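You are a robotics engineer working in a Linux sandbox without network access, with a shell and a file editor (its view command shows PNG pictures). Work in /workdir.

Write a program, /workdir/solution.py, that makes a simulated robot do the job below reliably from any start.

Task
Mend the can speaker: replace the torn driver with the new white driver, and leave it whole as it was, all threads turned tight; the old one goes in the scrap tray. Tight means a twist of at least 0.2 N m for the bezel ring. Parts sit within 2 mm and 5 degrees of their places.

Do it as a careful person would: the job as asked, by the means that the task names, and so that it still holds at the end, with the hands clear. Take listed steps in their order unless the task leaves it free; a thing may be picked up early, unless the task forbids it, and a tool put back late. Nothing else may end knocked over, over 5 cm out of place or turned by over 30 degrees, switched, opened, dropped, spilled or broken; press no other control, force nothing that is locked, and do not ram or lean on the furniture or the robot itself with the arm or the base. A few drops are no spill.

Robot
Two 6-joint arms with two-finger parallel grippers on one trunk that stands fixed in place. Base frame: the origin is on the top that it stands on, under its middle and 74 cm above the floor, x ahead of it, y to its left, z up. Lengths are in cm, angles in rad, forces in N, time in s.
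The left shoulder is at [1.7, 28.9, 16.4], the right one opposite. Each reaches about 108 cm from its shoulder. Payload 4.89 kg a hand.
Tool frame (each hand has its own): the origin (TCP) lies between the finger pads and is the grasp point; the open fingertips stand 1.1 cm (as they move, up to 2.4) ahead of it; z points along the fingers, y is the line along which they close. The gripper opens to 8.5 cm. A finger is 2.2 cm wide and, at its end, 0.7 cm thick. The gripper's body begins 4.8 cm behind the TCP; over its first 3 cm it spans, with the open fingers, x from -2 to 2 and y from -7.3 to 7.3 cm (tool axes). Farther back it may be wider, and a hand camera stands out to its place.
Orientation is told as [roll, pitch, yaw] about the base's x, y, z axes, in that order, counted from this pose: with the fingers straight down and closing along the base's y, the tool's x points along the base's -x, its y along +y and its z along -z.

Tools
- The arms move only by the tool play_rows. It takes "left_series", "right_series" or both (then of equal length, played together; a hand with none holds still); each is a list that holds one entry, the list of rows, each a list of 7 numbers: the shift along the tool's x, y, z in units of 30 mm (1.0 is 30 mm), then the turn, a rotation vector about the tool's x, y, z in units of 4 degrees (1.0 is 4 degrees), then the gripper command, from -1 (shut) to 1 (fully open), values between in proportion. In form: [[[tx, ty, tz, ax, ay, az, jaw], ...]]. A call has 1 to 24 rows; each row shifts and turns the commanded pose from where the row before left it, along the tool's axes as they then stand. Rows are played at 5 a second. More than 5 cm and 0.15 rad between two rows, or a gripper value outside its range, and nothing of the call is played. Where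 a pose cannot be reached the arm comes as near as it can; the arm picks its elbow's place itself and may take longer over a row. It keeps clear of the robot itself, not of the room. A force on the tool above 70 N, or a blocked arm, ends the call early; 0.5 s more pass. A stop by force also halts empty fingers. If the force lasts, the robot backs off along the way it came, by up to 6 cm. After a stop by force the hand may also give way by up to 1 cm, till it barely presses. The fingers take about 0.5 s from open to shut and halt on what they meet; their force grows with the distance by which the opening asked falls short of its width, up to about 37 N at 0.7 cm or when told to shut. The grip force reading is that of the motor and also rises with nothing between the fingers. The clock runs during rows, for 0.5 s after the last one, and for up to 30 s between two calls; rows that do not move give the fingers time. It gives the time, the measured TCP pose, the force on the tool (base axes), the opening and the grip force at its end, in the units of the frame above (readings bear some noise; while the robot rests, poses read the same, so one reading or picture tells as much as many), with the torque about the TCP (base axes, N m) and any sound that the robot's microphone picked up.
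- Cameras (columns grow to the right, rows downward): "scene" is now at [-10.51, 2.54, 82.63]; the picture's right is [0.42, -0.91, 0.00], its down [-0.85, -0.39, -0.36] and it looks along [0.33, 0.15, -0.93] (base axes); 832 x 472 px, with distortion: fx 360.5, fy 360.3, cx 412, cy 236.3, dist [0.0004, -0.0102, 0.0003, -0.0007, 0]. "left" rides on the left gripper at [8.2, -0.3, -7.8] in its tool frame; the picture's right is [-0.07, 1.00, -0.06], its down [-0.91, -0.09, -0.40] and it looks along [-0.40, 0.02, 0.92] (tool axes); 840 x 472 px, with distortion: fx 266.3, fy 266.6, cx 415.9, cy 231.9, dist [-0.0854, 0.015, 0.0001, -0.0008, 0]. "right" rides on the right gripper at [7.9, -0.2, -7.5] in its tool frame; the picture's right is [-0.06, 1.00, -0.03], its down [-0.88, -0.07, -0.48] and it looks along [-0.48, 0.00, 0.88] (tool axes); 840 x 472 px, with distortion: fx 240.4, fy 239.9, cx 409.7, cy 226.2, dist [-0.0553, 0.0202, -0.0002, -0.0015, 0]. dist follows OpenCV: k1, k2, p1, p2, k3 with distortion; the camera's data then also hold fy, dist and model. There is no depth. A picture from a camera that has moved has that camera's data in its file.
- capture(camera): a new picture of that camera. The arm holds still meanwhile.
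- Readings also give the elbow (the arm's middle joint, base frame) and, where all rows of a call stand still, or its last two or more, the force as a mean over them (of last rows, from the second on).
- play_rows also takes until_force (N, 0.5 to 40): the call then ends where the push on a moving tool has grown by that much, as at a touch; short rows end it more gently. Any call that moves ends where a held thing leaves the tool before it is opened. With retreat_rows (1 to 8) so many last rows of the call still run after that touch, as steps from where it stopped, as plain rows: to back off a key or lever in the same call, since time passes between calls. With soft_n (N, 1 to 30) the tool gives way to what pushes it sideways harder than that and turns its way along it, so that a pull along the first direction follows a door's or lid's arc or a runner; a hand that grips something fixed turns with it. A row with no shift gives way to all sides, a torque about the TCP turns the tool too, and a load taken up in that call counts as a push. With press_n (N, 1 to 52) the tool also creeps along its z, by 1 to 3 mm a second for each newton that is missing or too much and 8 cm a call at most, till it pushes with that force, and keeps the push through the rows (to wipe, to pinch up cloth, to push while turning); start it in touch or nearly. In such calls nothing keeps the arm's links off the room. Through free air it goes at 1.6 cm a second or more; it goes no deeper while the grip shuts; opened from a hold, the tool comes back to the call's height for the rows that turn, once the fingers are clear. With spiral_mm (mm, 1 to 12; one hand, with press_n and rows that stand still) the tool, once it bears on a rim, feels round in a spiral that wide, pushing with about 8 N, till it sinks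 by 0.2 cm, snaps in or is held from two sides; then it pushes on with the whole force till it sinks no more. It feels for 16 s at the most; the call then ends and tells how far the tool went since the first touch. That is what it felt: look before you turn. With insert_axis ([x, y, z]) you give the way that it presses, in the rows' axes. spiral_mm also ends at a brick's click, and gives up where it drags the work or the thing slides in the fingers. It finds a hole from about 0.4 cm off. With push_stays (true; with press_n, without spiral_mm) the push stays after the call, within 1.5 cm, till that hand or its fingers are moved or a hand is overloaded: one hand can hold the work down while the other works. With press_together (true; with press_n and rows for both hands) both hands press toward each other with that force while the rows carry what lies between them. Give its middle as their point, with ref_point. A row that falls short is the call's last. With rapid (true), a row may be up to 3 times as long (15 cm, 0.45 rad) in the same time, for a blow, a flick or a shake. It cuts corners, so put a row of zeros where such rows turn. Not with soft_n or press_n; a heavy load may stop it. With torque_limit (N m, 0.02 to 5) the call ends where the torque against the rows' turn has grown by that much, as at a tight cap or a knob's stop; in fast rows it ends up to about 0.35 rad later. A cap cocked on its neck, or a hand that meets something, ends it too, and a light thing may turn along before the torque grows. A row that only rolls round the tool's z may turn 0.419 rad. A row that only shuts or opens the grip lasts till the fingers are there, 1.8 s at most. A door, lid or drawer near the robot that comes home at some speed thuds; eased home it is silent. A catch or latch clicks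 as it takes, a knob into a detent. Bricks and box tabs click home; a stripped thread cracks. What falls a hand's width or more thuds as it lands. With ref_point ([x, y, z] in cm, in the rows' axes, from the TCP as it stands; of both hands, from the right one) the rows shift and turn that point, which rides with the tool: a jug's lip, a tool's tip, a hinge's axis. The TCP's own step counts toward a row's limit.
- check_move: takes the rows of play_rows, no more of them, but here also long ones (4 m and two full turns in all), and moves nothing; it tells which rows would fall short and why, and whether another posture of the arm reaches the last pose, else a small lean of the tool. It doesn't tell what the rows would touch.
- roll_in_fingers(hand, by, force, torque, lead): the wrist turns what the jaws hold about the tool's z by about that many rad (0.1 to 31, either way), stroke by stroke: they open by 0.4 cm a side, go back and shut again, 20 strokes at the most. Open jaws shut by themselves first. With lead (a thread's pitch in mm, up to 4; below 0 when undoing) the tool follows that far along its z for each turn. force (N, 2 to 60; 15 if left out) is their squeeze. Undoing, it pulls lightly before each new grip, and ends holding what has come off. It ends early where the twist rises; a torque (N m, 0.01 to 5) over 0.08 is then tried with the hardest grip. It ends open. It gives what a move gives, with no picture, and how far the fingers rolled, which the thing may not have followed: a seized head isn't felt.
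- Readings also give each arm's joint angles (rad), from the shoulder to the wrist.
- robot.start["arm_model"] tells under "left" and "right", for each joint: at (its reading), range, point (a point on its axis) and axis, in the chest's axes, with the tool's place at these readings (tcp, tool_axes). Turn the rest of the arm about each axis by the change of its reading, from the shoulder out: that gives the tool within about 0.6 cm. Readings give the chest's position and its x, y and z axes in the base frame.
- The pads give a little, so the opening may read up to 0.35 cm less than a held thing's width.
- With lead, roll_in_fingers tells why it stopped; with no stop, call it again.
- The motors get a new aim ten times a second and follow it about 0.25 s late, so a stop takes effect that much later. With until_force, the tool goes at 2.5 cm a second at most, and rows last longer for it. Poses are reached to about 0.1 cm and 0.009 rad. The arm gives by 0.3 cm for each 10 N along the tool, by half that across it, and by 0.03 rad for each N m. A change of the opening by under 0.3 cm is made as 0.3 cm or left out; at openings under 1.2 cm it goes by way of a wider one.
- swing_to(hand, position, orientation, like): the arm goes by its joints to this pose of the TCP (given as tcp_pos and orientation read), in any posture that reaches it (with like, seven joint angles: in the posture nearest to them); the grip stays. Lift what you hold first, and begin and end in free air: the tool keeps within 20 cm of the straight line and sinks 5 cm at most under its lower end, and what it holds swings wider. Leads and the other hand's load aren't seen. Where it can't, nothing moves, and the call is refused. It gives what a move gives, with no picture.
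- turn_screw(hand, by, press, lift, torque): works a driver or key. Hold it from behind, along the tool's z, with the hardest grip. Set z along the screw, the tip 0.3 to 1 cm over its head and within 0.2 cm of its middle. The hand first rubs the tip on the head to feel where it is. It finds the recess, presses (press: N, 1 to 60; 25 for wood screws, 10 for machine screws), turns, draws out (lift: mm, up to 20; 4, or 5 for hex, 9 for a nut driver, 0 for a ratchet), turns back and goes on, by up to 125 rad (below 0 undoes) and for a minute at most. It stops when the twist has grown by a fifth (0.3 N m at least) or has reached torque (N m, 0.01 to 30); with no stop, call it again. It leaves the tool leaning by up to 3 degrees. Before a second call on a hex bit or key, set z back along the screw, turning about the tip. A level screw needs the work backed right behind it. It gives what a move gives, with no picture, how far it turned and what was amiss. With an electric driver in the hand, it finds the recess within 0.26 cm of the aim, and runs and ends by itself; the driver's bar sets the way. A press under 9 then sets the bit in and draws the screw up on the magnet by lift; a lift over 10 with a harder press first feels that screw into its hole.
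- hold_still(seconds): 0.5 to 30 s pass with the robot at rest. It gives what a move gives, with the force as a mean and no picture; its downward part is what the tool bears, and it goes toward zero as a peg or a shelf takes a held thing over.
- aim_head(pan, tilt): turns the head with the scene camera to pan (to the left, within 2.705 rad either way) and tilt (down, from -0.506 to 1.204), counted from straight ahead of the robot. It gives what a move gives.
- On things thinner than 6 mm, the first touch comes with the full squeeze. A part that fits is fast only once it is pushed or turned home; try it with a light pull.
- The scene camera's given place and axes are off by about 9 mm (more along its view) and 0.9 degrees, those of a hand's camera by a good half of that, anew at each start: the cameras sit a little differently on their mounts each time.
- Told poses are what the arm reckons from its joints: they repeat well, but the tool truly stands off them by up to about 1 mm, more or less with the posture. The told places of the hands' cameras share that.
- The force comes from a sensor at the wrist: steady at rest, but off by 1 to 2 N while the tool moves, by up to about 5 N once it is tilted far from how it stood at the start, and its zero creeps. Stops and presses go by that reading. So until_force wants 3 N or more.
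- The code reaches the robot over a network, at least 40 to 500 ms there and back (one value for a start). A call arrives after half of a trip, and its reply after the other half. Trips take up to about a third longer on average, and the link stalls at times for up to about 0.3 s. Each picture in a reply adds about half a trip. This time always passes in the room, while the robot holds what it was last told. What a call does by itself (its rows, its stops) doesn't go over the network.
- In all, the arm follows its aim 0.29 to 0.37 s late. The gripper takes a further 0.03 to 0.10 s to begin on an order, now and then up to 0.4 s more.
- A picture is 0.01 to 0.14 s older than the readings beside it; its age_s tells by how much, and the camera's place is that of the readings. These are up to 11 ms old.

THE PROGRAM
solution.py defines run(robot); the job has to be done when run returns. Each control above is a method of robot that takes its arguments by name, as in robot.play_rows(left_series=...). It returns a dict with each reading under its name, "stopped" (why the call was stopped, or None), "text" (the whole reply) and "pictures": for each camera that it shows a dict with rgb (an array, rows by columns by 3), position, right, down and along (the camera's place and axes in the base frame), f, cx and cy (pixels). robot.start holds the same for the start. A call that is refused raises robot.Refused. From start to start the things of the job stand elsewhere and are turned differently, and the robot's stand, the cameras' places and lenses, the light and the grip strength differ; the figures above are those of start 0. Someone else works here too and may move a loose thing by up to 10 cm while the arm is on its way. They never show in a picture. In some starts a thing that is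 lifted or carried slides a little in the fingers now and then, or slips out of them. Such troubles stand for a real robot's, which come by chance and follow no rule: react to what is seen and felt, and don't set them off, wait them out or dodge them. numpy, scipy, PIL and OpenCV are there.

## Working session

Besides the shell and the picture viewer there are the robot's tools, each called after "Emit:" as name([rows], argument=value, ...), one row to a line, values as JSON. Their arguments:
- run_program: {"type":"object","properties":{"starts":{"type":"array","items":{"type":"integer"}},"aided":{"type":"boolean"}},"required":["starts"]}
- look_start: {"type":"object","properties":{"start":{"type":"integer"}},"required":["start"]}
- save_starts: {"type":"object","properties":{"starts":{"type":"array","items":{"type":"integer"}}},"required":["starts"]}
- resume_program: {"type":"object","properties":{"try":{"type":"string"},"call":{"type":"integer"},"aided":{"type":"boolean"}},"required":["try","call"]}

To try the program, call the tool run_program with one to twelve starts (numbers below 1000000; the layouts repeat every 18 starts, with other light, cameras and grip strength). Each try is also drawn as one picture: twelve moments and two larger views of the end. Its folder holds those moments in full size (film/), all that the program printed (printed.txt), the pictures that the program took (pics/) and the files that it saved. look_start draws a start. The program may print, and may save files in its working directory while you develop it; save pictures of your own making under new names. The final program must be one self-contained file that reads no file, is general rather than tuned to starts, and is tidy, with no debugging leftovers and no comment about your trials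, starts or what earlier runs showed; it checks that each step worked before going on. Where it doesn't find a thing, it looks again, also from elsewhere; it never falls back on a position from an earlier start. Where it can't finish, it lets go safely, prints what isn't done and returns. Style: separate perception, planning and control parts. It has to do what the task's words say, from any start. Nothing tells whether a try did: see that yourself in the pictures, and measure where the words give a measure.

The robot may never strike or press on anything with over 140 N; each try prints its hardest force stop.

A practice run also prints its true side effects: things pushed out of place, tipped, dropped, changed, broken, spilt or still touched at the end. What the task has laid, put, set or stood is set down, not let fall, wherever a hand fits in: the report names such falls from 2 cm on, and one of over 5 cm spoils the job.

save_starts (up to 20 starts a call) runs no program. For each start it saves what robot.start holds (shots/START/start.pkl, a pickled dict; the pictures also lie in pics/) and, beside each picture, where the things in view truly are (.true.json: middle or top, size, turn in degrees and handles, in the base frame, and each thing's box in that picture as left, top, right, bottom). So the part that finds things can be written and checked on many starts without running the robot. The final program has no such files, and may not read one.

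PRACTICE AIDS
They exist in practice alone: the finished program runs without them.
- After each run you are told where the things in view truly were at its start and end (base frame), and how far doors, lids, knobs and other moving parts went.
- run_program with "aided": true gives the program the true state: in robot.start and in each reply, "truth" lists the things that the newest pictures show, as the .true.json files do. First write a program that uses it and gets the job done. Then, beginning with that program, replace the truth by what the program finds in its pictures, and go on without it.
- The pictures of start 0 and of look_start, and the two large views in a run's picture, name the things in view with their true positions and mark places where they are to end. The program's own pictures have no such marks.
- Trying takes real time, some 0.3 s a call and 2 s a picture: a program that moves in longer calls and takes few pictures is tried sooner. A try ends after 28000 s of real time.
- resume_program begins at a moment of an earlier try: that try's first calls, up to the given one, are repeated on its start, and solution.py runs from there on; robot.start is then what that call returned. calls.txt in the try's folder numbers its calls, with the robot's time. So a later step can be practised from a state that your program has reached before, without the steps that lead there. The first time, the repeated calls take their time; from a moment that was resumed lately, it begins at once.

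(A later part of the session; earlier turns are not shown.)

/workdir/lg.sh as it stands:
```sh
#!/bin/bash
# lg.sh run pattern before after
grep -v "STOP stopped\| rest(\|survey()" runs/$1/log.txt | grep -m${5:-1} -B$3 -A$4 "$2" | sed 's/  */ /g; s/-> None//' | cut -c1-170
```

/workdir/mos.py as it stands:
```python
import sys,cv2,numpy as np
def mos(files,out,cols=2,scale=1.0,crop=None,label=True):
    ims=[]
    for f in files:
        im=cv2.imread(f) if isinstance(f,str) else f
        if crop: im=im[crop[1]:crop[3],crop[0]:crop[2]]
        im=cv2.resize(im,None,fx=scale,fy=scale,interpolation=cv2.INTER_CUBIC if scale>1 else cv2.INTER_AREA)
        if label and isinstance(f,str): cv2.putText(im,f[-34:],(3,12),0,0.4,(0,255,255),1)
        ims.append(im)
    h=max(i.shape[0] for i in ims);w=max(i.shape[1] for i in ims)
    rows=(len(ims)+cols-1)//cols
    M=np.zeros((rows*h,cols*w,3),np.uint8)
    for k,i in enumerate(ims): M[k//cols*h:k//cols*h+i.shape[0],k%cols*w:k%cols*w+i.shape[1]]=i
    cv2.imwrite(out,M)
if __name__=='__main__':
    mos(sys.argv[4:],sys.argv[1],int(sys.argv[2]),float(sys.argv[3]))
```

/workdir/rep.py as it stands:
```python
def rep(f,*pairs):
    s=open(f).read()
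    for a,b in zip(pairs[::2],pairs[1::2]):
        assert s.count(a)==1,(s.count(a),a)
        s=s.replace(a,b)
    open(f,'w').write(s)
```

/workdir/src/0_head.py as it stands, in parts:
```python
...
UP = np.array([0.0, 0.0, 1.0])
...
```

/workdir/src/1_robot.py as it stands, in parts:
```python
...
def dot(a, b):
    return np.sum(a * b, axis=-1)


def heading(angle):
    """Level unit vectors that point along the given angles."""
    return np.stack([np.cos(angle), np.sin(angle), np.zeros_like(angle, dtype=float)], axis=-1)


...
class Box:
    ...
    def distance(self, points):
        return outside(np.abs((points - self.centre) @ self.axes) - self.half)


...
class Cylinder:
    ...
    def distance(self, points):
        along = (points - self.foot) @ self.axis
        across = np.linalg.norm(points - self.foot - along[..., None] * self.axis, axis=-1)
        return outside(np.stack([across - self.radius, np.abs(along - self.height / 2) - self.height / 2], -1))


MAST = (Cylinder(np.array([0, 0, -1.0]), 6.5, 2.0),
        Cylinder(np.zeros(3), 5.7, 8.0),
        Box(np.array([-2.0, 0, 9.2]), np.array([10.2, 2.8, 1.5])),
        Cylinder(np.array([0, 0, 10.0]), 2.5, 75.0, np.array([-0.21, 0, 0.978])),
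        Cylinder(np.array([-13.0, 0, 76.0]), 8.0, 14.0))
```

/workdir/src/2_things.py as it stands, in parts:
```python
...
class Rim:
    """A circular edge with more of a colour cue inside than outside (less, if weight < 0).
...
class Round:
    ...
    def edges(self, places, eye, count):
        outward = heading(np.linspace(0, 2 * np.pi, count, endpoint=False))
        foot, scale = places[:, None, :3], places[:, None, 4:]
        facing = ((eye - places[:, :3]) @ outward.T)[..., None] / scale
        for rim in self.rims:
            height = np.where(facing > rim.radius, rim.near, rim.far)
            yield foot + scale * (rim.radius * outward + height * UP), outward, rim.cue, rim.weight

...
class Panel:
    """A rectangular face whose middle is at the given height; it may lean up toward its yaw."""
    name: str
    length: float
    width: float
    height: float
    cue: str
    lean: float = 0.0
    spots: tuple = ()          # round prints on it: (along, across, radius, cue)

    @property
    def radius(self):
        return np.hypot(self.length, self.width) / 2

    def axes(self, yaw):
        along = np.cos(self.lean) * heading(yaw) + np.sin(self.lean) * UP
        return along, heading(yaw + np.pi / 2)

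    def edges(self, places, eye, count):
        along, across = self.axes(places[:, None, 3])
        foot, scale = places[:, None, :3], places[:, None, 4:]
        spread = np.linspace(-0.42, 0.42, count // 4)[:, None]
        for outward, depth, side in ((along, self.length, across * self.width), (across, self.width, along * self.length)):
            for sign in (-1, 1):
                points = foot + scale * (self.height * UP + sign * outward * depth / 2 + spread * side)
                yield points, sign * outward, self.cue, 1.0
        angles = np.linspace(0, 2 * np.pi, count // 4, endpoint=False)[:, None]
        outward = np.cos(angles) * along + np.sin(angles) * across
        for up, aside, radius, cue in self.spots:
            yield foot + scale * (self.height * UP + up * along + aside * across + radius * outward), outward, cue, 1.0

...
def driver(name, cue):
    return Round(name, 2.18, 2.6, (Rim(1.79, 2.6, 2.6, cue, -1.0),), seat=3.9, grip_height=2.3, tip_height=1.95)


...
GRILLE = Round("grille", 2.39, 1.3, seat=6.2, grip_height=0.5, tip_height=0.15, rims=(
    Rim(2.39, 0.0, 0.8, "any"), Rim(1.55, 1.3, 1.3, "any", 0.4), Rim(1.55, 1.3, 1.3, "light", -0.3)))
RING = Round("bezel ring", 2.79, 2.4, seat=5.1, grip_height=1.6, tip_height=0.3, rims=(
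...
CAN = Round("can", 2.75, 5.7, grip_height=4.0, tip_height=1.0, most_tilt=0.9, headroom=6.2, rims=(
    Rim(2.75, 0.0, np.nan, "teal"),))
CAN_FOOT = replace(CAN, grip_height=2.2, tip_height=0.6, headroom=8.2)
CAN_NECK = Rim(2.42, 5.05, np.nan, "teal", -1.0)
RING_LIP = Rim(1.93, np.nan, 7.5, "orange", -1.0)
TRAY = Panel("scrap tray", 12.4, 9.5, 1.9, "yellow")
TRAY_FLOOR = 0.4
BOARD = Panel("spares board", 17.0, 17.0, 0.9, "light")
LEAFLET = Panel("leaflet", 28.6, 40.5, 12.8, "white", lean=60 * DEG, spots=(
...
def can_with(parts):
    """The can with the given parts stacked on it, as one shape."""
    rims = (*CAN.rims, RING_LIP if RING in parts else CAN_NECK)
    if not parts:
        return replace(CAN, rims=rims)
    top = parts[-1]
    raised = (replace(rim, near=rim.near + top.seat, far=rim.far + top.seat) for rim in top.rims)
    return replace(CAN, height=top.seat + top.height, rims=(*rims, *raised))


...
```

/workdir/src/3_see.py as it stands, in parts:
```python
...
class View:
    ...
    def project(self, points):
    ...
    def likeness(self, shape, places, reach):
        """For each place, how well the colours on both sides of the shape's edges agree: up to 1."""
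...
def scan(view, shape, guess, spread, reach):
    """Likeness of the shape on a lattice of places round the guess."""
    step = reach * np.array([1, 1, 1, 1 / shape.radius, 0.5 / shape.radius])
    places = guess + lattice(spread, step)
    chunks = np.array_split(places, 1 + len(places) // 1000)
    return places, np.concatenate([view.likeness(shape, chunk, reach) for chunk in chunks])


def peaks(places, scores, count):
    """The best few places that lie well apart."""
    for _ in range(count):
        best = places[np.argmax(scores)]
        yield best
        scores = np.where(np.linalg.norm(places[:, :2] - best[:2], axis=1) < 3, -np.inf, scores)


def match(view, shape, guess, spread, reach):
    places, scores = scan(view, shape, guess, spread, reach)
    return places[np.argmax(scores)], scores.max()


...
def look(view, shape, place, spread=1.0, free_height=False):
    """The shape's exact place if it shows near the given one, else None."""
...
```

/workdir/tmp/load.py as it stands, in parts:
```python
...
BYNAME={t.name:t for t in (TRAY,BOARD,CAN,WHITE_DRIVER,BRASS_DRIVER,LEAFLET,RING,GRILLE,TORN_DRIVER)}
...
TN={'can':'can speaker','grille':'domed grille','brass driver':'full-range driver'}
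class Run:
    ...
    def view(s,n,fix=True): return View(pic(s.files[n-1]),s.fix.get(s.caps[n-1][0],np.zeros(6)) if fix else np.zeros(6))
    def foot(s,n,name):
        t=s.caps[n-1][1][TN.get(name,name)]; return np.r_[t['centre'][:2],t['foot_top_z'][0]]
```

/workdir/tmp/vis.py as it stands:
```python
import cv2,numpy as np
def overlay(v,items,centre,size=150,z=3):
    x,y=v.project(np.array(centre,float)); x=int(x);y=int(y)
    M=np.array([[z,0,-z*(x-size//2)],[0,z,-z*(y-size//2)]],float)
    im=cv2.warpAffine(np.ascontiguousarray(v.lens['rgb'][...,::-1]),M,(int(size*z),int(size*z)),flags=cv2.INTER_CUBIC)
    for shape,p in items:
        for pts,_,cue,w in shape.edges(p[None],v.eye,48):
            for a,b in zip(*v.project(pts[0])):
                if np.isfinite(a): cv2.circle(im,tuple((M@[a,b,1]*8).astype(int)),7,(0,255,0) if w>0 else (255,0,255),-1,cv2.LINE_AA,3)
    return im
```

```bash
cd /workdir && ./lg.sh 017_start1 "tighten_ring" 0 60 | grep -v "shut_on"; echo; ./lg.sh 017_start9 "tighten_ring" 0 60 | grep -v "shut_on"; grep "END" runs/017_start1/log.txt | cut -c1-900
```

```text
 525.7 #323 tighten_ring()
 525.7 #323 Vise(left t63 y70 30..110)
 525.7 #323 close_in()
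 525.7 #323 reach_for(left can 1.22 1.10)
 531.1 #325 go(left [18.08 -1.07 12.57 1.22 1.1 ])  
 531.1 #325 sight(left can)
 531.1 #326 look can pic 49 moved [-0.07 0.1 0. ] err [-0.13 0.01 0. ] score 0.94
 547.6 #334 go(right [16.79 -4.45 10.54 1.22 -0.35])  
 550.0 #335 tighten()
 557.9 #338 stroke(1.92 0.52 0.34 0.09 0.20) -> [1.39 False] F[-0.7 -1.1 0.8] M[0.11 0.06 0.03] u[-0.5 0.8 0.1] -0.05 | F[-0.2 -0.5 2.6] M[-0.15 -0.03 -0.08]
 568.1 #342 stroke(1.92 0.52 0.30 0.09 0.20) -> [1.39 False] F[-1.1 1.3 1. ] M[-0.18 -0.05 -0.02] u[ 0. 0.6 -0.5] -0.02 | F[-0.6 -3.2 1.5] M[ 0.35 -0.02 0.04]
 578.3 #346 stroke(1.92 0.52 0.26 0.09 0.20) -> [1.39 False] F[ 2.5 -1.2 5.4] M[0.06 0.05 0.02] u[-0.2 0.3 -0.1] -0.03 | F[-1.9 -2.4 -1.1] M[-0.14 -0.11 0.09]
 589.0 #350 stroke(1.92 0.52 0.21 0.09 0.20) -> [1.39 False] F[-1.2 -2. 1.1] M[ 0.09 -0.21 0. ] u[-0.2 0. -0.1] -0.04 | F[-0.1 1.1 -0.8] M[-0.21 0.2 0.03]
 599.1 #354 stroke(1.92 0.52 0.17 0.09 0.20) -> [1.39 False] F[-0.7 1.3 1.2] M[-0.02 0.06 0.02] u[-0.5 0.4 0.1] -0.05 | F[-0.4 -3.7 0.4] M[ 0.07 -0.21 0.01]
 609.2 #358 stroke(1.92 0.52 0.12 0.09 0.20) -> [1.39 False] F[-1.5 -1.9 3.8] M[0.34 0.16 0.02] u[-0.3 0.3 0. ] -0.04 | F[-2.2 -3. -0.5] M[-0.26 0. 0.07]
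 619.3 #362 stroke(1.92 0.52 0.08 0.09 0.20) -> [1.39 False] F[ 2.1 -1.3 6.4] M[ 0.23 0.2 -0.02] u[-0.1 0.1 0.2] -0.03 | F[-2.8 -6.5 -0.4] M[-0.46 -0.17 0.13]
 629.8 #366 stroke(1.92 0.52 0.03 0.09 0.20) -> [1.40 False] F[-1.9 -3.7 4.9] M[-0.02 -0.17 -0.01] u[0.2 0.6 0.4] -0.01 | F[-1.6 0.7 -0.9] M[0.01 0.19 0.13]
 637.2 #370 stroke(1.92 0.52 0.00 0.09 0.20) -> [0.13 True] F[1.7 5.1 0.3] M[-0.15 0. -0.06] u[0.2 0.2 0.1] -0.02 | F[-1.1 -6. -0.1] M[ 0.08 -0.11 0.17]
 642.8 #374 stroke(1.92 0.52 0.00 0.03 0.45) -> [0.04 True] F[0.2 4. 0.3] M[-0.23 0.18 0.09] u[-0.1 0.5 0.1] -0.03 | F[-1.7 -4.5 1.4] M[ 0.26 -0.2 0.02]
 648.8 #378 stroke(1.92 0.52 0.00 0.09 0.20) -> [0.01 True] F[1.8 3.6 0.1] M[-0.17 0.07 -0.01] u[0.1 0.2 0.4] -0.03 | F[-2.4 -4.2 0.3] M[ 0.29 -0.16 0.05]
 654.1 #382 stroke(1.92 0.52 0.00 0.03 0.45) -> [0.02 True] F[-0.4 0.1 0.9] M[ 0.05 -0.21 -0.13] u[0.1 0.2 0.4] -0.03 | F[-1.3 -0.7 -0.4] M[-0.05 0.1 0.24]
 659.2 #386 stroke(1.92 0.52 0.00 0.09 0.20) -> [0.02 True] F[1. 1.1 0.4] M[ 0.22 -0.17 -0.36] u[ 0. 0.4 -0.2] -0.03 | F[-2.1 -2.6 -0.7] M[-0.18 0.11 0.37]
 664.9 #390 stroke(1.92 0.52 0.00 0.03 0.45) -> [0.01 True] F[1.3 3.9 0.3] M[-0.17 0.24 -0.17] u[0. 0.8 0.4] -0.02 | F[-3.3 -4.5 1.3] M[ 0.23 -0.48 0.17]
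 670.4 #394 stroke(1.92 0.52 0.00 0.09 0.20) -> [0.01 True] F[-0.3 -1. 1.2] M[-0.18 -0.09 -0.05] u[0. 0.4 0.5] -0.03 | F[-1.3 0.2 -0.8] M[ 0.1 -0.01 0.11]
 677.2 #398 stroke(1.92 0.52 0.00 0.03 0.45) -> [0.09 True] F[-0.6 0.4 0.4] M[-0.1 0.02 -0.06] u[0.4 0.4 0.4] -0.01 | F[ 0.2 -1.3 -0.3] M[ 0.08 -0.11 0.14]
 682.4 #402 stroke(1.92 0.52 0.00 0.09 0.20) -> [0.01 True] F[0.8 2.2 0. ] M[ 0.06 0.08 -0.08] u[0.2 0.7 0.2] -0.03 | F[-2.4 -3.4 -0.1] M[-0.07 -0.14 0.06]
 688.2 #406 stroke(1.92 0.52 0.00 0.03 0.45) -> [0.08 True] F[-0.2 0.3 0.1] M[-0.12 0.03 -0.05] u[0.2 0.7 0.6] -0.01 | F[-1.1 -1.1 -1.5] M[-0.05 -0.03 0.1 ]
 693.3 #410 stroke(1.92 0.52 0.00 0.09 0.20) -> [0.02 True] F[ 0.6 -0.1 0.8] M[-0.14 -0.12 -0.35] u[0.1 0.6 0.3] -0.02 | F[-2. -1.1 -0.8] M[0.11 0.09 0.46]
 698.9 #414 stroke(1.92 0.52 0.00 0.03 0.45) -> [0.06 True] F[0.3 1.4 0.1] M[-0.08 0.03 -0.11] u[-0.2 0.8 0.5] -0.04 | F[-1.5 -1.5 0.6] M[ 0.03 -0.11 0.13]
 704.0 #418 stroke(1.92 0.52 0.00 0.09 0.20) -> [0.01 True] F[-0.8 0.8 0.5] M[-0.3 -0.07 -0.04] u[0. 0.6 0.2] -0.02 | F[ 0.3 -1.3 -0.2] M[ 0.29 0.11 -0.01]
 709.6 #422 stroke(1.92 0.52 0.00 0.03 0.45) -> [0.06 True] F[0.7 0.9 0.6] M[-0.09 0.06 -0.21] u[0.3 0.9 0.2] 0.00 | F[-2.6 -1.8 0.3] M[ 0.05 -0.18 0.29]
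 714.8 #426 stroke(1.92 0.52 0.00 0.09 0.20) -> [0.02 True] F[0.6 0.7 0.4] M[-0.17 0.11 -0.05] u[0. 0.6 0.5] -0.02 | F[-1.3 -0.7 -1. ] M[ 0.18 -0.14 0.07]
 720.6 #430 stroke(1.92 0.52 0.00 0.03 0.45) -> [0.07 True] F[ 0.8 -0.5 0.2] M[ 0.06 0.04 -0.34] u[0. 0.7 0.1] -0.02 | F[-1.7 -1. -0.6] M[-0.17 0.01 0.33]
 720.6 #430 -> 11.82 
 720.6 #430 release_ring()
 725.2 #433 release_can()

 628.0 #331 tighten_ring()
 628.0 #331 Vise(right t63 y-70 -110..-30)
 628.0 #331 close_in()
 628.0 #331 reach_for(right can -1.22 1.10)
 634.1 #333 go(right [18.28 0.91 12.29 -1.22 1.1 ])  
 634.1 #333 sight(right can)
 634.1 #334 look can pic 49 moved [0.16 0.05 0. ] err [0.1 0.08 0.02] score 0.84
 652.1 #342 go(left [17.19 4.43 10.25 -1.22 -0.35])  
 654.7 #343 tighten()
 663.2 #346 stroke(-0.52 -1.92 0.34 0.09 0.20) -> [1.40 False] F[-1. -3.2 -0.4] M[-0.18 -0.12 0.05] u[ 0.1 0.8 -1.2] -0.06 | F[-1.3 1.4 4.4] M[-0.42 -0.27 -0.56]
 674.3 #350 stroke(-0.52 -1.92 0.30 0.09 0.20) -> [1.39 False] F[ 0. -0.7 -0.5] M[-0.09 -0.02 0.02] u[ 0.1 0.7 -0.7] -0.07 | F[-2.3 0.1 3.5] M[-0.3 -0.3 -0.54]
 685.6 #354 stroke(-0.52 -1.92 0.26 0.09 0.20) -> [1.39 False] F[-4.1 -2.9 1.7] M[-0.13 0.09 0.02] u[ 0.5 1.1 -1.1] -0.09 | F[0. 0.4 4.1] M[-0.28 -0.23 -0.5 ]
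 696.5 #358 stroke(-0.52 -1.92 0.21 0.09 0.20) -> [1.40 False] F[-0.5 -4.6 -0.6] M[-0.29 -0.08 0.04] u[ 0.2 1. -0.8] -0.08 | F[-1.1 1.2 3.7] M[-0.3 -0.26 -0.5 ]
 708.2 #362 stroke(-0.52 -1.92 0.17 0.09 0.20) -> [1.40 False] F[-1.6 -2.4 3.1] M[-0.33 -0.13 0.04] u[ 0.2 1.2 -0.7] -0.08 | F[-1. 2.5 3.9] M[-0.16 -0.21 -0.41]
 719.6 #366 stroke(-0.52 -1.92 0.12 0.09 0.20) -> [1.40 False] F[-4.2 0. 0. ] M[-0.1 -0.01 0.03] u[ 0. 1.1 -1. ] -0.08 | F[ 1.3 -1.4 3.5] M[-0.28 -0.19 -0.5 ]
 730.9 #370 stroke(-0.52 -1.92 0.08 0.09 0.20) -> [1.39 False] F[-1.7 -3.5 3.2] M[-0.12 -0.16 0.05] u[ 0.4 1.1 -0.7] -0.11 | F[-0.1 -0.1 3. ] M[-0.33 -0.21 -0.52]
 742.6 #374 stroke(-0.52 -1.92 0.03 0.09 0.20) -> [1.39 False] F[-0.5 -4.8 -0.2] M[-0.28 -0.1 0.05] u[ 0.4 0.7 -0.6] -0.08 | F[-0.8 1.1 4.7] M[-0.33 -0.33 -0.46]
 754.7 #378 stroke(-0.52 -1.92 0.00 0.09 0.20) -> [1.39 False] F[-4.6 -3.4 5.7] M[-0.23 0.03 0. ] u[ 0.4 0.8 -1.7] -0.07 | F[0.2 1.8 2.7] M[-0.22 -0.2 -0.49]
 766.4 #382 stroke(-0.52 -1.92 0.00 0.09 0.20) -> [1.38 False] F[-1.3 -3. -0.1] M[-0.25 -0.13 0.17] u[ 0.4 0.8 -1.7] -0.07 | F[-1. 2.4 2.8] M[-0.28 -0.26 -0.64]
 774.9 #386 stroke(-0.52 -1.92 0.00 0.09 0.20) -> [0.16 True] F[-0.8 1. -0.1] M[-0.08 -0.04 -0.32] u[-0.3 0.8 -1. ] -0.08 | F[ 0. -6.5 7.5] M[-0.35 -0.44 -0.21]
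 784.1 #390 stroke(-0.52 -1.92 0.00 0.03 0.45) -> [0.25 True] F[ 0.7 1.7 -0.6] M[-0.28 -0.2 -0.42] u[ 0.5 1.2 -0.7] -0.10 | F[-1.4 -2.5 2.6] M[-0.16 -0.32 -0.14]
 784.1 #390 -> 14.34 
 784.1 #390 release_ring()
 789.1 #393 release_can()
 795.1 #395 go(left [30. 16. 36. 0. 0.5])  
 797.3 #396 go(left [30. 16. 36. 0. 0.5])  
 802.0 #398 go(right [ 30. -16. 36. 0. 0.5])  
 803.4 #400 truth bezel ring [17.3, 4.1, 5.4] yaw -114.0 tilt 0
 803.4 #401 found brass driver None err 
 803.4 #401 note_places([. .] [scrap tray spares board can]) -> [] 
 803.4 #401 planned(can [[ 9.68 -7.29 -0.68 0. 0.97]]) -> Carry(left t0 -15>-15 [ 9.68 -7.29 -0.68]) 
 803.4 #401 move(can Carry(left t0 -15>-15 [ 9.68 -7.29 -0.68]))
 803.4 #401 take(Carry(left t0 -15>-15 [ 9.68 -7.29 -0.68]) can)
 803.4 #401 go(right [ 30. -16. 36. 0. 0.5])  
 803.4 #401 reach_for(left can -0.26 0.00)
 808.7 #403 go(left [19.73 3.44 12.54 -0.26 0. ])  
 808.7 #403 sight(left can)
 808.7 #404 look can pic 52 moved [0.01 0.01 0. ] err [ 0.03 -0. 0.02] score 0.90
 820.3 #410 note_taken(left can [17.33 4.1 -0.68 0. 0.97])
 821.5 #411 set_down(Carry(left t0 -15>-15 [ 9.68 -7.29 -0.68]))
 821.5 #411 go(right [ 30. -16. 36. 0. 0.5])  
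 826.8 #412 go(left [ 9.66 -7.28 4.57 -0.26 0. ])  
 831.7 #416 touch(left 1.50) -> 4.43 F[-0.7 1.5 2.6] M[ 0.08 -0.03 0. ]
 831.7 #416 lower([ 9.66 -7.28 4.07 -0.26 0. ] 0.50) -> 0.36 
 831.7 #416 let_go()
 836.7 #419 -> [ 9.65 -7.28 -0.32 0. 0.97] 
 839.9 #420 go(left [30. 16. 36. 0. 0.5])  
 771.4 #465  END [('can speaker', [12.4, -4.2, 2.4], 60.0, 0), ('white driver', [12.3, -4.3, 4.6], -165.0, 0), ('domed grille', [12.3, -4.3, 6.3], 56.0, 0), ('bezel ring', [12.4, -4.2, 5.7], 80.0, 0), ('scrap', None, 118.0, None), ('scrap tray', [12.4, 20.3, 0.5], 118.0, 0), ('full-range driver', [22.0, -38.9, 0.8], 95.0, 0), ('spares board', [-0.4, -18.9, 0.0], 36.0, 0), ('leaflet', [-21.6, 4.9, 12.6], 75.0, 0), ('torn driver', [13.1, 18.7, 1.2], 76.0, 0)]
```

```bash
cd /workdir && cat tmp/rims.py tmp/data.py; ls runs/017_start1; cat runs/017_start1/printed.txt | head -30
```

```text
exec(open('tmp/load.py').read())
from collections import defaultdict
import re
acc=defaultdict(list)
rr=np.arange(1.2,3.0,.015)
for d in sorted(glob.glob('runs/017_*')):
    R=Run(d[5:])
    for l in R.looks:
        if l['n']<20: continue
        name=l['name']; key=name if name!='can' else 'can+'+(l['stack'][-1] if l['stack'] else '')
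        f=R.foot(l['n'],name); sc=l['guess'][4]
        if TN.get(name,name) not in R.caps[l['n']-1][2]: continue
        f[2]=(f[2]+l['guess'][2])/2
        v=R.view(l['n']); out=heading(np.linspace(0,2*np.pi,90,endpoint=False))
        hh=(np.arange(-.3,3.0,.03) if name!='can' else np.arange(4.6,7.9,.03))
        P=f+sc*(rr[None,:,None,None]*out+hh[:,None,None,None]*UP)
        g=np.linalg.norm(v.change(np.log(v.rgb+15),P.reshape(-1,90,3),.03*out),axis=-1).reshape(len(hh),len(rr),90)
        acc[key].append(np.nanmean(np.minimum(g,.6),axis=2))
from scipy.ndimage import maximum_filter,gaussian_filter
ims=[]
for key,L in acc.items():
    M=gaussian_filter(np.mean(L,axis=0),1); h0=4.6 if key.startswith('can') else -.3
    pk=np.argwhere((M==maximum_filter(M,9))&(M>.5*M.max()))
    print(key,len(L),sorted([(round(float(M[i,j]),2),round(float(rr[j]),3),round(float(h0+.03*i),2)) for i,j in pk],reverse=True)[:6])
    im=cv2.applyColorMap((255*M[::-1]/M.max()).astype(np.uint8),cv2.COLORMAP_JET); im=cv2.resize(im,(300,300)); cv2.putText(im,key,(3,290),0,.5,(255,255,255)); ims.append(im)
mos(ims,'tmp/a.png',4)
import glob,json,pickle,cv2,numpy as np
def pic(f):
    d=json.load(open(f.replace('.png','.json'))); d['rgb']=cv2.imread(f)[...,::-1].copy(); return d
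def survey(k):
    run=glob.glob(f'/workdir/runs/01[45]_start{k}')[0]
    return {c:pic(sorted(glob.glob(f'{run}/pics/*_{c}.png'))[-1]) for c in('scene','left','right')}
def truth(k):
    T={}
    for s in (k,k+18):
        for f in glob.glob(f'/workdir/shots/{s}/pics/*.true.json'):
            for t in json.load(open(f))['things']: T[t['name']]=t
    run=glob.glob(f'/workdir/runs/01[45]_start{k}')[0]
    out,_=pickle.load(open(run+'/truth.pkl','rb'))
    for c in out:
        for t in out[c]: T[t['name']]=t
    return T
calls.txt
film
film.png
log.txt
looks.pkl
pics
printed.txt
solution.py
```

```bash
cd /workdir && python3 - <<'E'
from rep import rep
rep('src/2_things.py',
'''    spots: tuple = ()          # round prints on it: (along, across, radius, cue)
''','''    spots: tuple = ()          # round prints on it: (along, across, radius, cue)
    wall: float = 0.0          # how far its sides reach down from the face
''',
'''                points = foot + scale * (self.height * UP + sign * outward * depth / 2 + spread * side)
                yield points, sign * outward, self.cue, 1.0
''','''                points = foot + scale * (self.height * UP + sign * outward * depth / 2 + spread * side)
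                points[..., 2] -= self.wall * (dot(eye - points, sign * outward) > 0)
                yield points, sign * outward, self.cue, 1.0
''',
'Rim(1.79, 2.6, 2.6, cue, -1.0)','Rim(1.82, 2.58, 2.58, cue, -1.0)',
'TRAY = Panel("scrap tray", 12.4, 9.5, 1.9, "yellow")','TRAY = Panel("scrap tray", 12.0, 9.8, 1.9, "yellow", wall=1.9)',
'BOARD = Panel("spares board", 17.0, 17.0, 0.9, "light")','BOARD = Panel("spares board", 17.0, 17.0, 0.9, "light")')
E
cat > tmp/ev.py <<'E'
exec(open('tmp/load.py').read())
from collections import defaultdict
acc=defaultdict(list)
for d in sorted(glob.glob('runs/%s_*'%sys.argv[1])):
    R=Run(d[5:])
    for i,l in enumerate(R.looks):
        if l['n']<20: continue
        name=l['name']; held=i+1<len(R.looks) and R.looks[i+1]['n']==l['n']
        key=name+('(held)' if held else '') if name!='can' else 'can+'+(l['stack'][-1] if l['stack'] else '')
        if TN.get(name,name) not in R.caps[l['n']-1][2]: continue
        f=R.foot(l['n'],name)
        sh=BYNAME[name] if name!='can' else can_with([BYNAME[p] for p in l['stack']])
        v=R.view(l['n']); r=look(v,sh,l['guess'],free_height=key=='white driver')
        if r is None: acc[key].append([np.nan]*4); print('none',d,l['n'],key); continue
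        a=f-v.eye; a[2]=0; a/=np.linalg.norm(a); e=r[:3]-f
        acc[key].append([e@a,e@np.cross(UP,a),e[2],v.likeness(sh,r[None],.16)[0]])
for k,L in acc.items():
    L=np.array(L); print('%-22s'%k,len(L),'mean',np.nanmean(L,0),'sd',np.nanstd(L,0),'minscore %.2f'%np.nanmin(L[:,3]))
print(np.array(acc['white driver']))
E
python3 tmp/ev.py 017
for s in 0 1 7 9 12; do grep -A6 "feel_top" runs/017_start$s/log.txt | grep -- "  -> " | awk '{printf "%s ", $4}'; grep "mount" runs/017_start$s/log.txt | sed 's/.*)) \[/[/' | cut -c1-30; done
```

```text
none runs/017_start1 38 can+
none runs/017_start1 41 grille
can+bezel ring         18 mean [ 0.02 -0.01  0.    0.9 ] sd [0.05 0.06 0.03 0.05] minscore 0.81
can+grille             11 mean [ 0.03 -0.01 -0.    0.72] sd [0.04 0.07 0.02 0.1 ] minscore 0.50
can+torn driver        6 mean [-0.    0.02 -0.01  0.87] sd [0.03 0.02 0.03 0.02] minscore 0.85
white driver           6 mean [-0.05 -0.01  0.16  0.98] sd [0.05 0.04 0.09 0.01] minscore 0.97
white driver(held)     5 mean [-0.03  0.04  0.04  0.97] sd [0.05 0.05 0.02 0.03] minscore 0.92
can+                   5 mean [0.02 0.03 0.01 0.83] sd [0.02 0.03 0.02 0.05] minscore 0.74
grille                 5 mean [0.1  0.05 0.01 0.79] sd [0.05 0.04 0.02 0.02] minscore 0.76
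grille(held)           5 mean [ 0.13  0.04 -0.02  0.53] sd [0.03 0.03 0.02 0.06] minscore 0.43
can+white driver       5 mean [-0.01  0.02  0.    0.91] sd [0.06 0.04 0.02 0.03] minscore 0.85
bezel ring             5 mean [ 0.02  0.01 -0.01  0.96] sd [0.03 0.04 0.03 0.02] minscore 0.94
bezel ring(held)       5 mean [ 0.03 -0.01 -0.01  0.91] sd [0.09 0.03 0.04 0.05] minscore 0.82
[[ 0.   -0.01  0.06  0.97]
 [-0.11 -0.05  0.19  0.98]
 [-0.1  -0.01  0.26  0.99]
 [-0.03 -0.03  0.09  0.98]
 [-0.09  0.07  0.3   0.99]
 [ 0.   -0.02  0.06  0.98]]
7.58 7.58 7.58 8.01 [12.66 -0.5   7.57] 1.013 {'na
 596.7 #340     STOP stopped i
 605.4 #344     STOP stopped i
 610.3 #348     STOP stopped i
 615.3 #352     STOP stopped i
 620.0 #356     STOP stopped i
 625.0 #360     STOP stopped i
 629.6 #364     STOP stopped i
 634.6 #368     STOP stopped i
 639.3 #372     STOP stopped i
 644.2 #376     STOP stopped i
 648.9 #380     STOP stopped i
 653.8 #384     STOP stopped i
 658.5 #388     STOP stopped i
 663.4 #392     STOP stopped i
 668.3 #396     STOP stopped i
 673.2 #400     STOP stopped i
 677.9 #404     STOP stopped i
 682.8 #408     STOP stopped i
 687.6 #412     STOP stopped i
 692.5 #416     STOP stopped i
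 697.2 #420     STOP stopped i
 703.1 #424     STOP stopped i
6.88 6.89 6.88 7.19 [12.25 -4.28  6.87] 0.977 {'na
 637.2 #370     STOP stopped i
 642.8 #374     STOP stopped i
 648.8 #378     STOP stopped i
 654.1 #382     STOP stopped i
 659.2 #386     STOP stopped i
 664.9 #390     STOP stopped i
 670.4 #394     STOP stopped i
 677.2 #398     STOP stopped i
 682.4 #402     STOP stopped i
 688.2 #406     STOP stopped i
 693.3 #410     STOP stopped i
 698.9 #414     STOP stopped i
 704.0 #418     STOP stopped i
 709.6 #422     STOP stopped i
 714.8 #426     STOP stopped i
 720.6 #430     STOP stopped i
7.37 7.41 7.36 7.68 [21.09  5.38  7.39] 1.091 {'na
 471.0 #290     STOP stopped i
 480.8 #294     STOP stopped i
 485.6 #298     STOP stopped i
 490.9 #302     STOP stopped i
 495.4 #306     STOP stopped i
 500.4 #310     STOP stopped i
 504.9 #314     STOP stopped i
 509.6 #318     STOP stopped i
 514.2 #322     STOP stopped i
 519.0 #326     STOP stopped i
 523.5 #330     STOP stopped i
 528.3 #334     STOP stopped i
 533.0 #338     STOP stopped i
 537.8 #342     STOP stopped i
 542.3 #346     STOP stopped i
 547.0 #350     STOP stopped i
 551.5 #354     STOP stopped i
 556.3 #358     STOP stopped i
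 560.8 #362     STOP stopped i
 565.7 #366     STOP stopped i
 570.3 #370     STOP stopped i
 575.3 #374     STOP stopped i
 585.4 #382     STOP stopped i
 589.9 #386     STOP stopped i
 594.7 #390     STOP stopped i
 599.2 #394     STOP stopped i
 604.0 #398     STOP stopped i
6.57 6.59 6.61 7.01 [ 9.68 -7.29  6.63] 0.974 {'na
 774.9 #386     STOP stopped i
 784.1 #390     STOP stopped i
6.79 6.76 6.75 7.19 [13.88  3.33  6.81] 0.999 {'na
 656.0 #358     STOP stopped i
 662.9 #362     STOP stopped i
 668.1 #366     STOP stopped i
 674.4 #370     STOP stopped i
 679.6 #374     STOP stopped i
 685.1 #378     STOP stopped i
 690.5 #382     STOP stopped i
 696.0 #386     STOP stopped i
 701.1 #390     STOP stopped i
 706.5 #394     STOP stopped i
 711.7 #398     STOP stopped i
 717.2 #402     STOP stopped i
 722.4 #406     STOP stopped i
 728.2 #410     STOP stopped i
 733.4 #414     STOP stopped i
 738.8 #418     STOP stopped i
 744.0 #422     STOP stopped i
 750.5 #426     STOP stopped i
 755.9 #430     STOP stopped i
 762.2 #434     STOP stopped i
 767.6 #438     STOP stopped i
 780.0 #446     STOP stopped i
 792.2 #454     STOP stopped i
 797.6 #458     STOP stopped i
```

```bash
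cd /workdir && python3 - <<'E'
from rep import rep
rep('src/2_things.py',
'''Rim(2.39, 0.0, 0.8, "any"), Rim(1.55, 1.3, 1.3, "any", 0.4), Rim(1.55, 1.3, 1.3, "light", -0.3)))''',
'''Rim(2.39, 0.0, 0.88, "any"), Rim(1.57, 1.38, 1.38, "any", 0.4), Rim(1.57, 1.38, 1.38, "light", -0.3)))''')
E
python3 tmp/ev.py 017 | grep grille
cat > tmp/t.py <<'E'
exec(open('tmp/load.py').read())
ims=[]
for d in ('017_start0','017_start1','017_start9'):
    R=Run(d)
    for i,l in enumerate(R.looks):
        name=l['name']
        if not (name=='grille' or (name=='can' and not l['stack'])) or l['n']<20: continue
        sh=BYNAME[name] if name!='can' else can_with([])
        v=R.view(l['n']); f=np.r_[R.foot(l['n'],name),0,l['guess'][4]]
        c,r=v.project(f[:3]+sh.height*.5*UP); 
        if not np.isfinite(c): continue
        w=int(v.lens['f']*4.2/np.linalg.norm(f[:3]+sh.height*.7*UP-v.eye))
        z=330/(2*w); M=np.array([[z,0,-z*(c-w)],[0,z,-z*(r-w)]])
        im=cv2.warpAffine(np.asarray(v.lens['rgb'])[...,::-1].copy(),M,(330,330),flags=cv2.INTER_CUBIC)
        for P,o,cue,wt in sh.edges(f[None],v.eye,36):
            for x,y in zip(*v.project(P[0])):
                if np.isfinite(x): cv2.circle(im,(int(z*(x-c+w)),int(z*(y-r+w))),1,(0,0,255),-1)
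        ims.append(im)
mos(ims,'tmp/a.png',3)
E
python3 tmp/t.py
```

```text
none runs/017_start1 41 grille
can+grille             11 mean [ 0.02 -0.01 -0.    0.73] sd [0.05 0.07 0.02 0.1 ] minscore 0.51
grille                 5 mean [0.02 0.04 0.01 0.83] sd [0.05 0.03 0.02 0.04] minscore 0.76
grille(held)           5 mean [-0.02  0.04 -0.02  0.56] sd [0.17 0.01 0.02 0.09] minscore 0.40
```

View /workdir/tmp/a.png

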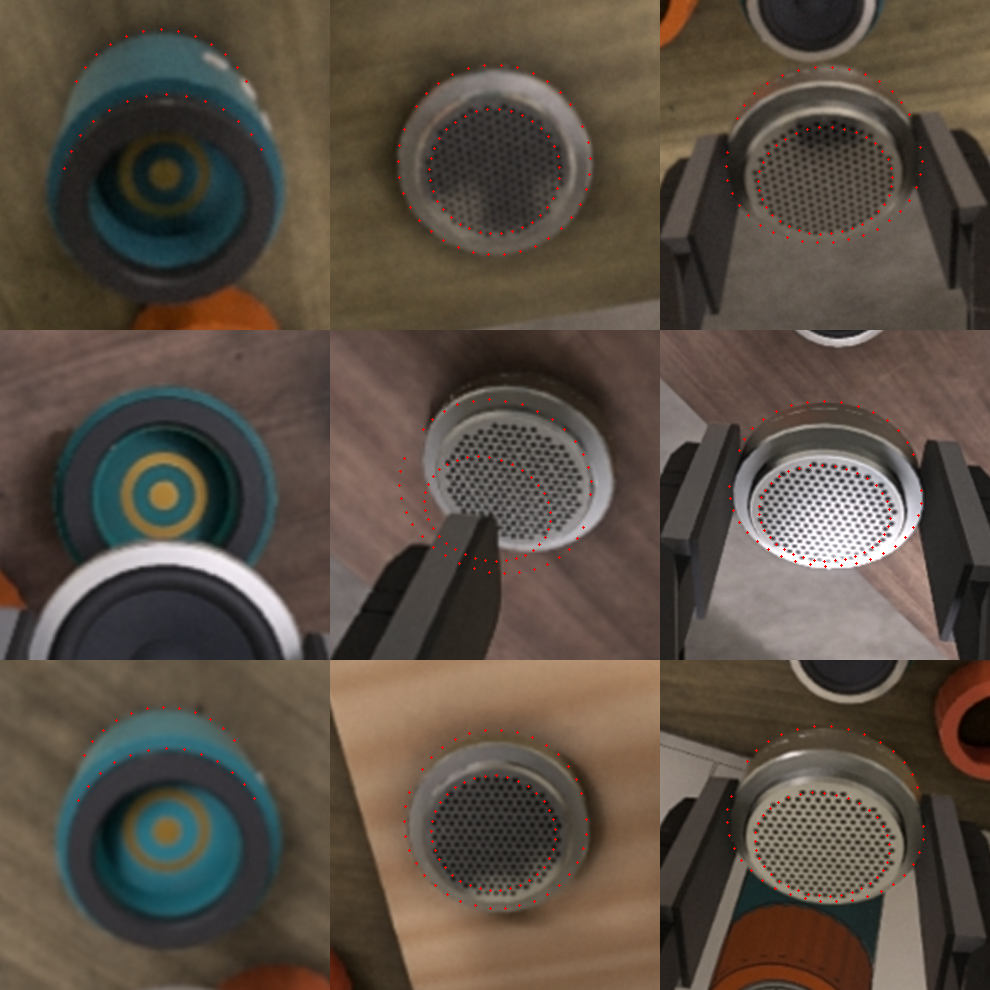

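```bash
cd /workdir && cat > tmp/t.py <<'E'
exec(open('tmp/load.py').read())
ims=[]
for d in ('017_start1','017_start9','017_start7','017_start12'):
    R=Run(d)
    l=[l for l in R.looks if l['name']=='grille'][-1]
    v=R.view(l['n']); f=np.r_[R.foot(l['n'],'grille'),0,l['guess'][4]]
    print(d,f,l['guess'],look(v,GRILLE,l['guess']),R.caps[l['n']-1][1]['domed grille'])
    c,r=v.project(f[:3]+.6*UP)
    w=int(v.lens['f']*3.1/np.linalg.norm(f[:3]+.9*UP-v.eye)); N=560
    z=N/(2*w); M=np.array([[z,0,-z*(c-w)],[0,z,-z*(r-w)]])
    im=cv2.warpAffine(np.asarray(v.lens['rgb'])[...,::-1].copy(),M,(N,N),flags=cv2.INTER_CUBIC)
    o=heading(np.linspace(0,6.28,40))
    for (rad,h),col in zip(((2.39,0.05),(2.39,.75),(1.8,1.3),(1.57,1.38)),((0,0,255),(0,255,0),(255,0,0),(0,255,255))):
        for x,y in zip(*v.project(f[:3]+f[4]*(rad*o+h*UP))): cv2.circle(im,(int(z*(x-c+w)),int(z*(y-r+w))),1,col,-1)
    ims.append(im)
mos(ims,'tmp/a.png',2)
E
python3 tmp/t.py
```

```text
017_start1 [19.2  -1.8  11.3   0.    0.98] [18.71 -2.28 11.27  0.    0.98] [19.22 -1.72 11.27  0.    0.98] {'name': 'domed grille', 'centre': [19.2, -1.8, 11.9], 'size': [4.7, 4.7, 1.3], 'yaw': 73.0, 'tilt': 0, 'foot_top_z': [11.3, 12.6]}
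017_start9 [19.3   4.3  11.    0.    0.97] [19.46  4.38 10.96  0.    0.97] [19.37  4.34 10.96  0.    0.97] {'name': 'domed grille', 'centre': [19.3, 4.3, 11.6], 'size': [4.7, 4.7, 1.3], 'yaw': -137.0, 'tilt': 0, 'foot_top_z': [11.0, 12.3]}
017_start7 [23.4   5.3  11.6   0.    1.09] [23.55  5.35 11.6   0.01  1.09] [23.5   5.35 11.6   0.01  1.09] {'name': 'domed grille', 'centre': [23.4, 5.3, 12.4], 'size': [5.2, 5.2, 1.4], 'yaw': -61.0, 'tilt': 0, 'foot_top_z': [11.6, 13.1]}
017_start12 [19.3  4.  11.1  0.   1. ] [19.39  4.01 11.12 -0.    1.  ] [19.3   4.03 11.12 -0.    1.  ] {'name': 'domed grille', 'centre': [19.3, 4.0, 11.8], 'size': [4.8, 4.8, 1.3], 'yaw': -11.0, 'tilt': 0, 'foot_top_z': [11.1, 12.4]}
```

View /workdir/tmp/a.png

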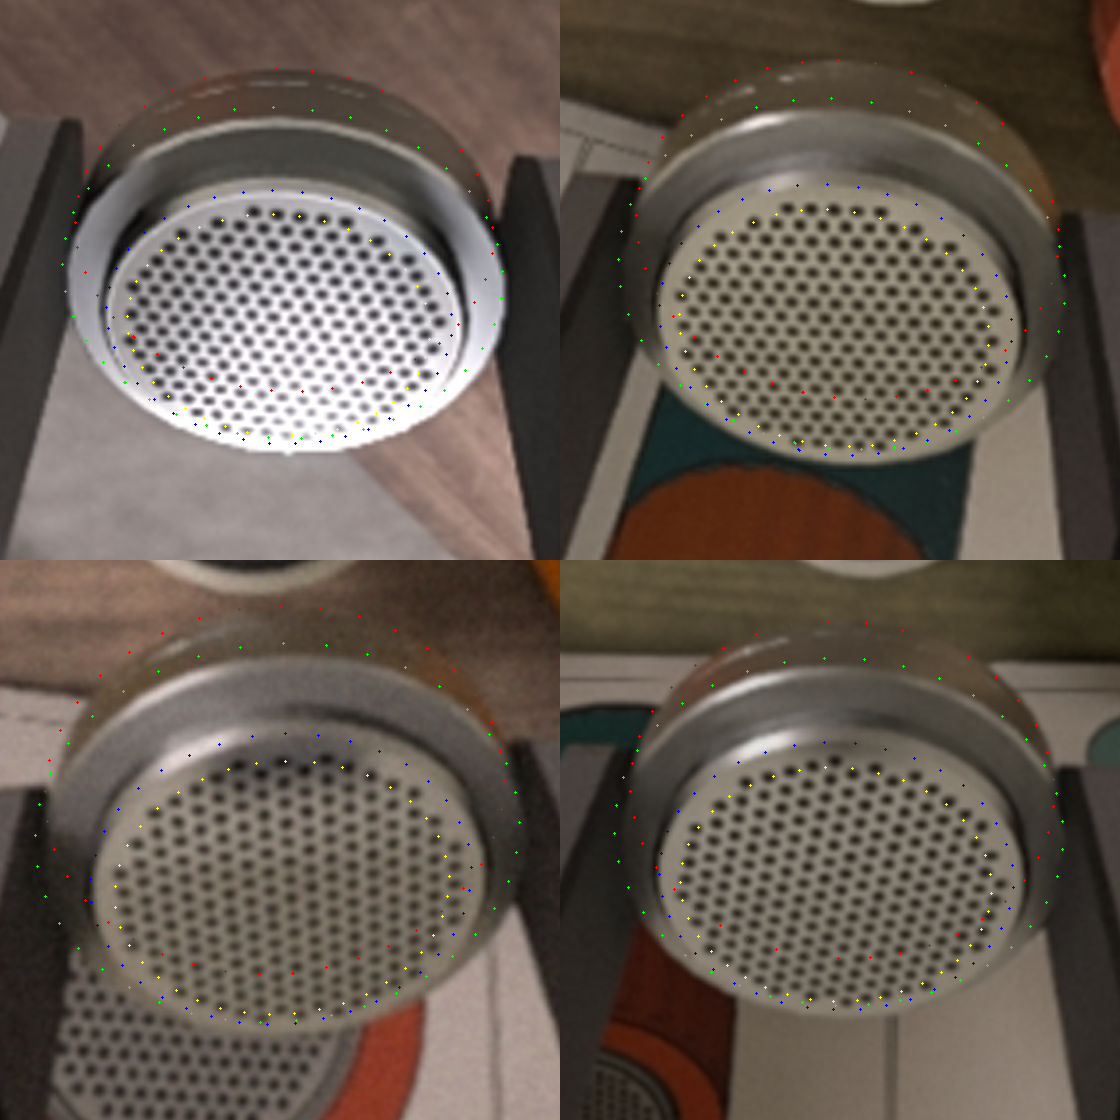

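```bash
cd /workdir && python3 - <<'E'
from rep import rep
rep('src/2_things.py',
'''Rim(2.39, 0.0, 0.88, "any"), Rim(1.57, 1.38, 1.38, "any", 0.4), Rim(1.57, 1.38, 1.38, "light", -0.3)))''',
'''Rim(2.38, 0.93, 0.93, "any"), Rim(1.8, 1.28, 1.28, "any", 0.4), Rim(1.57, 1.3, 1.3, "light", -0.3)))''',
'''CAN_NECK = Rim(2.42, 5.05, np.nan, "teal", -1.0)
''','''CAN_NECK = Rim(2.42, 5.05, np.nan, "teal", -1.0)
CAN_BORE = Rim(1.78, 5.65, 5.05, "teal")
''',
'''        return replace(CAN, rims=rims)
''','''        return replace(CAN, rims=(*rims, CAN_BORE))
''')
E
python3 tmp/ev.py 017 | grep "grille\|can+ "
cat > tmp/t.py <<'E'
exec(open('tmp/load.py').read())
# distant views: scores of each loose shape at the truth and of best impostor
from collections import defaultdict
acc=defaultdict(list)
for d in sorted(glob.glob('runs/017_*')):
    R=Run(d[5:]); ln={l['n'] for l in R.looks}
    if len(R.caps)<30: continue
    sc=R.looks[-1]['guess'][4]; tab=R.foot(20,'can')[2]
    for n in range(19,len(R.caps)):
        if n in ln or n+1 in ln or R.caps[n-1][0]!='left' or R.caps[n][0]!='right': continue
        V=[R.view(n),R.view(n+1)]
        f=R.foot(n+1,'grille')
        if f[2]<tab+2:
            s=[match(v,GRILLE,np.r_[f,0,sc],[.6,.6,0,0,0],.2)[1] for v in V]
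            imp=[]
            for v in V:
                pl,ss=scan(v,GRILLE,np.array([15,0,tab+.3,0,sc]),[24,45,0,0,0],.3)
                for nm in ('grille','can','bezel ring','torn driver','white driver'):
                    ss[np.linalg.norm(pl[:,:2]-R.foot(n+1,nm)[:2],axis=1)<3.5]=-1
                for so in MAST: ss[so.distance(pl[:,:3]+UP)<1]=-1
                imp.append(max((match(v,GRILLE,p,[2.4,2.4,0,0,.07],.2) for p in peaks(pl,ss,3)),key=lambda x:x[1]))
            b=max(imp,key=lambda x:x[1])
            print(d[5:],n,np.array(s),'imp %.2f'%b[1],b[0][:2],'can',R.foot(n+1,'can')[:2],'brass',R.foot(n+1,'brass driver')[:2] if 'full-range driver' in R.caps[n][1] else '')
E
python3 tmp/t.py
```

```text
none runs/017_start1 41 grille
can+grille             11 mean [-0.03 -0.   -0.    0.73] sd [0.05 0.06 0.02 0.1 ] minscore 0.53
can+                   5 mean [-0.01  0.01 -0.01  0.74] sd [0.02 0.04 0.03 0.04] minscore 0.69
grille                 5 mean [-0.01  0.05  0.01  0.84] sd [0.04 0.03 0.02 0.03] minscore 0.81
grille(held)           5 mean [-0.02  0.03 -0.02  0.65] sd [0.04 0.03 0.02 0.06] minscore 0.58
017_start0 32 [0.83 0.66] imp 0.87 [ 27.3 -43.7] can [17.1  0.1] brass [ 27.1 -42.6]
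017_start0 35 [0.83 0.66] imp 0.88 [ 27.  -43.2] can [17.1  0.1] brass [ 27.1 -42.6]
017_start0 39 [0.84 0.66] imp 0.88 [ 27.  -43.2] can [17.1  0.1] brass [ 27.1 -42.6]
017_start1 32 [0.84 0.82] imp 0.94 [ 21.9 -39.3] can [17.  -4.1] brass [ 22.  -38.9]
017_start1 35 [0.84 0.81] imp 0.95 [ 21.9 -39.3] can [17.  -4.1] brass [ 22.  -38.9]
017_start1 39 [0.85 0.82] imp 0.94 [ 22.1 -39.3] can [17.  -4.1] brass [ 22.  -38.9]
017_start10 31 [0.81 0.69] imp 0.78 [18.2  6.1] can [19.1  3.4] brass [ 27.4 -46.4]
017_start10 34 [0.8  0.67] imp 0.39 [ -7.2 -25.8] can [19.1  3.4] brass [ 27.4 -46.4]
017_start12 32 [0.84 0.87] imp 0.71 [15.9  6. ] can [16.9  4. ] brass [-4.7 49.9]
017_start12 35 [0.84 0.86] imp 0.46 [27.7 10.6] can [16.9  4. ] brass [-4.7 49.9]
017_start12 39 [0.84 0.86] imp 0.87 [15.7  6.4] can [16.9  4. ] brass [-4.7 49.9]
017_start7 31 [0.75 0.76] imp 0.74 [20.3  7.5] can [21.1  5.3] brass 
017_start7 34 [0.76 0.76] imp 0.52 [33.9  3. ] can [21.1  5.3] brass 
017_start7 38 [0.76 0.76] imp 0.78 [20.2  7.7] can [21.1  5.3] brass [ 8.6 62.7]
017_start9 32 [0.83 0.8 ] imp 0.59 [33.5 18.9] can [17.1  4. ] brass 
017_start9 35 [0.83 0.79] imp 0.58 [33.3 18.9] can [17.1  4. ] brass 
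017_start9 39 [0.84 0.79] imp 0.85 [16.2  6.4] can [17.1  4. ] brass 
```

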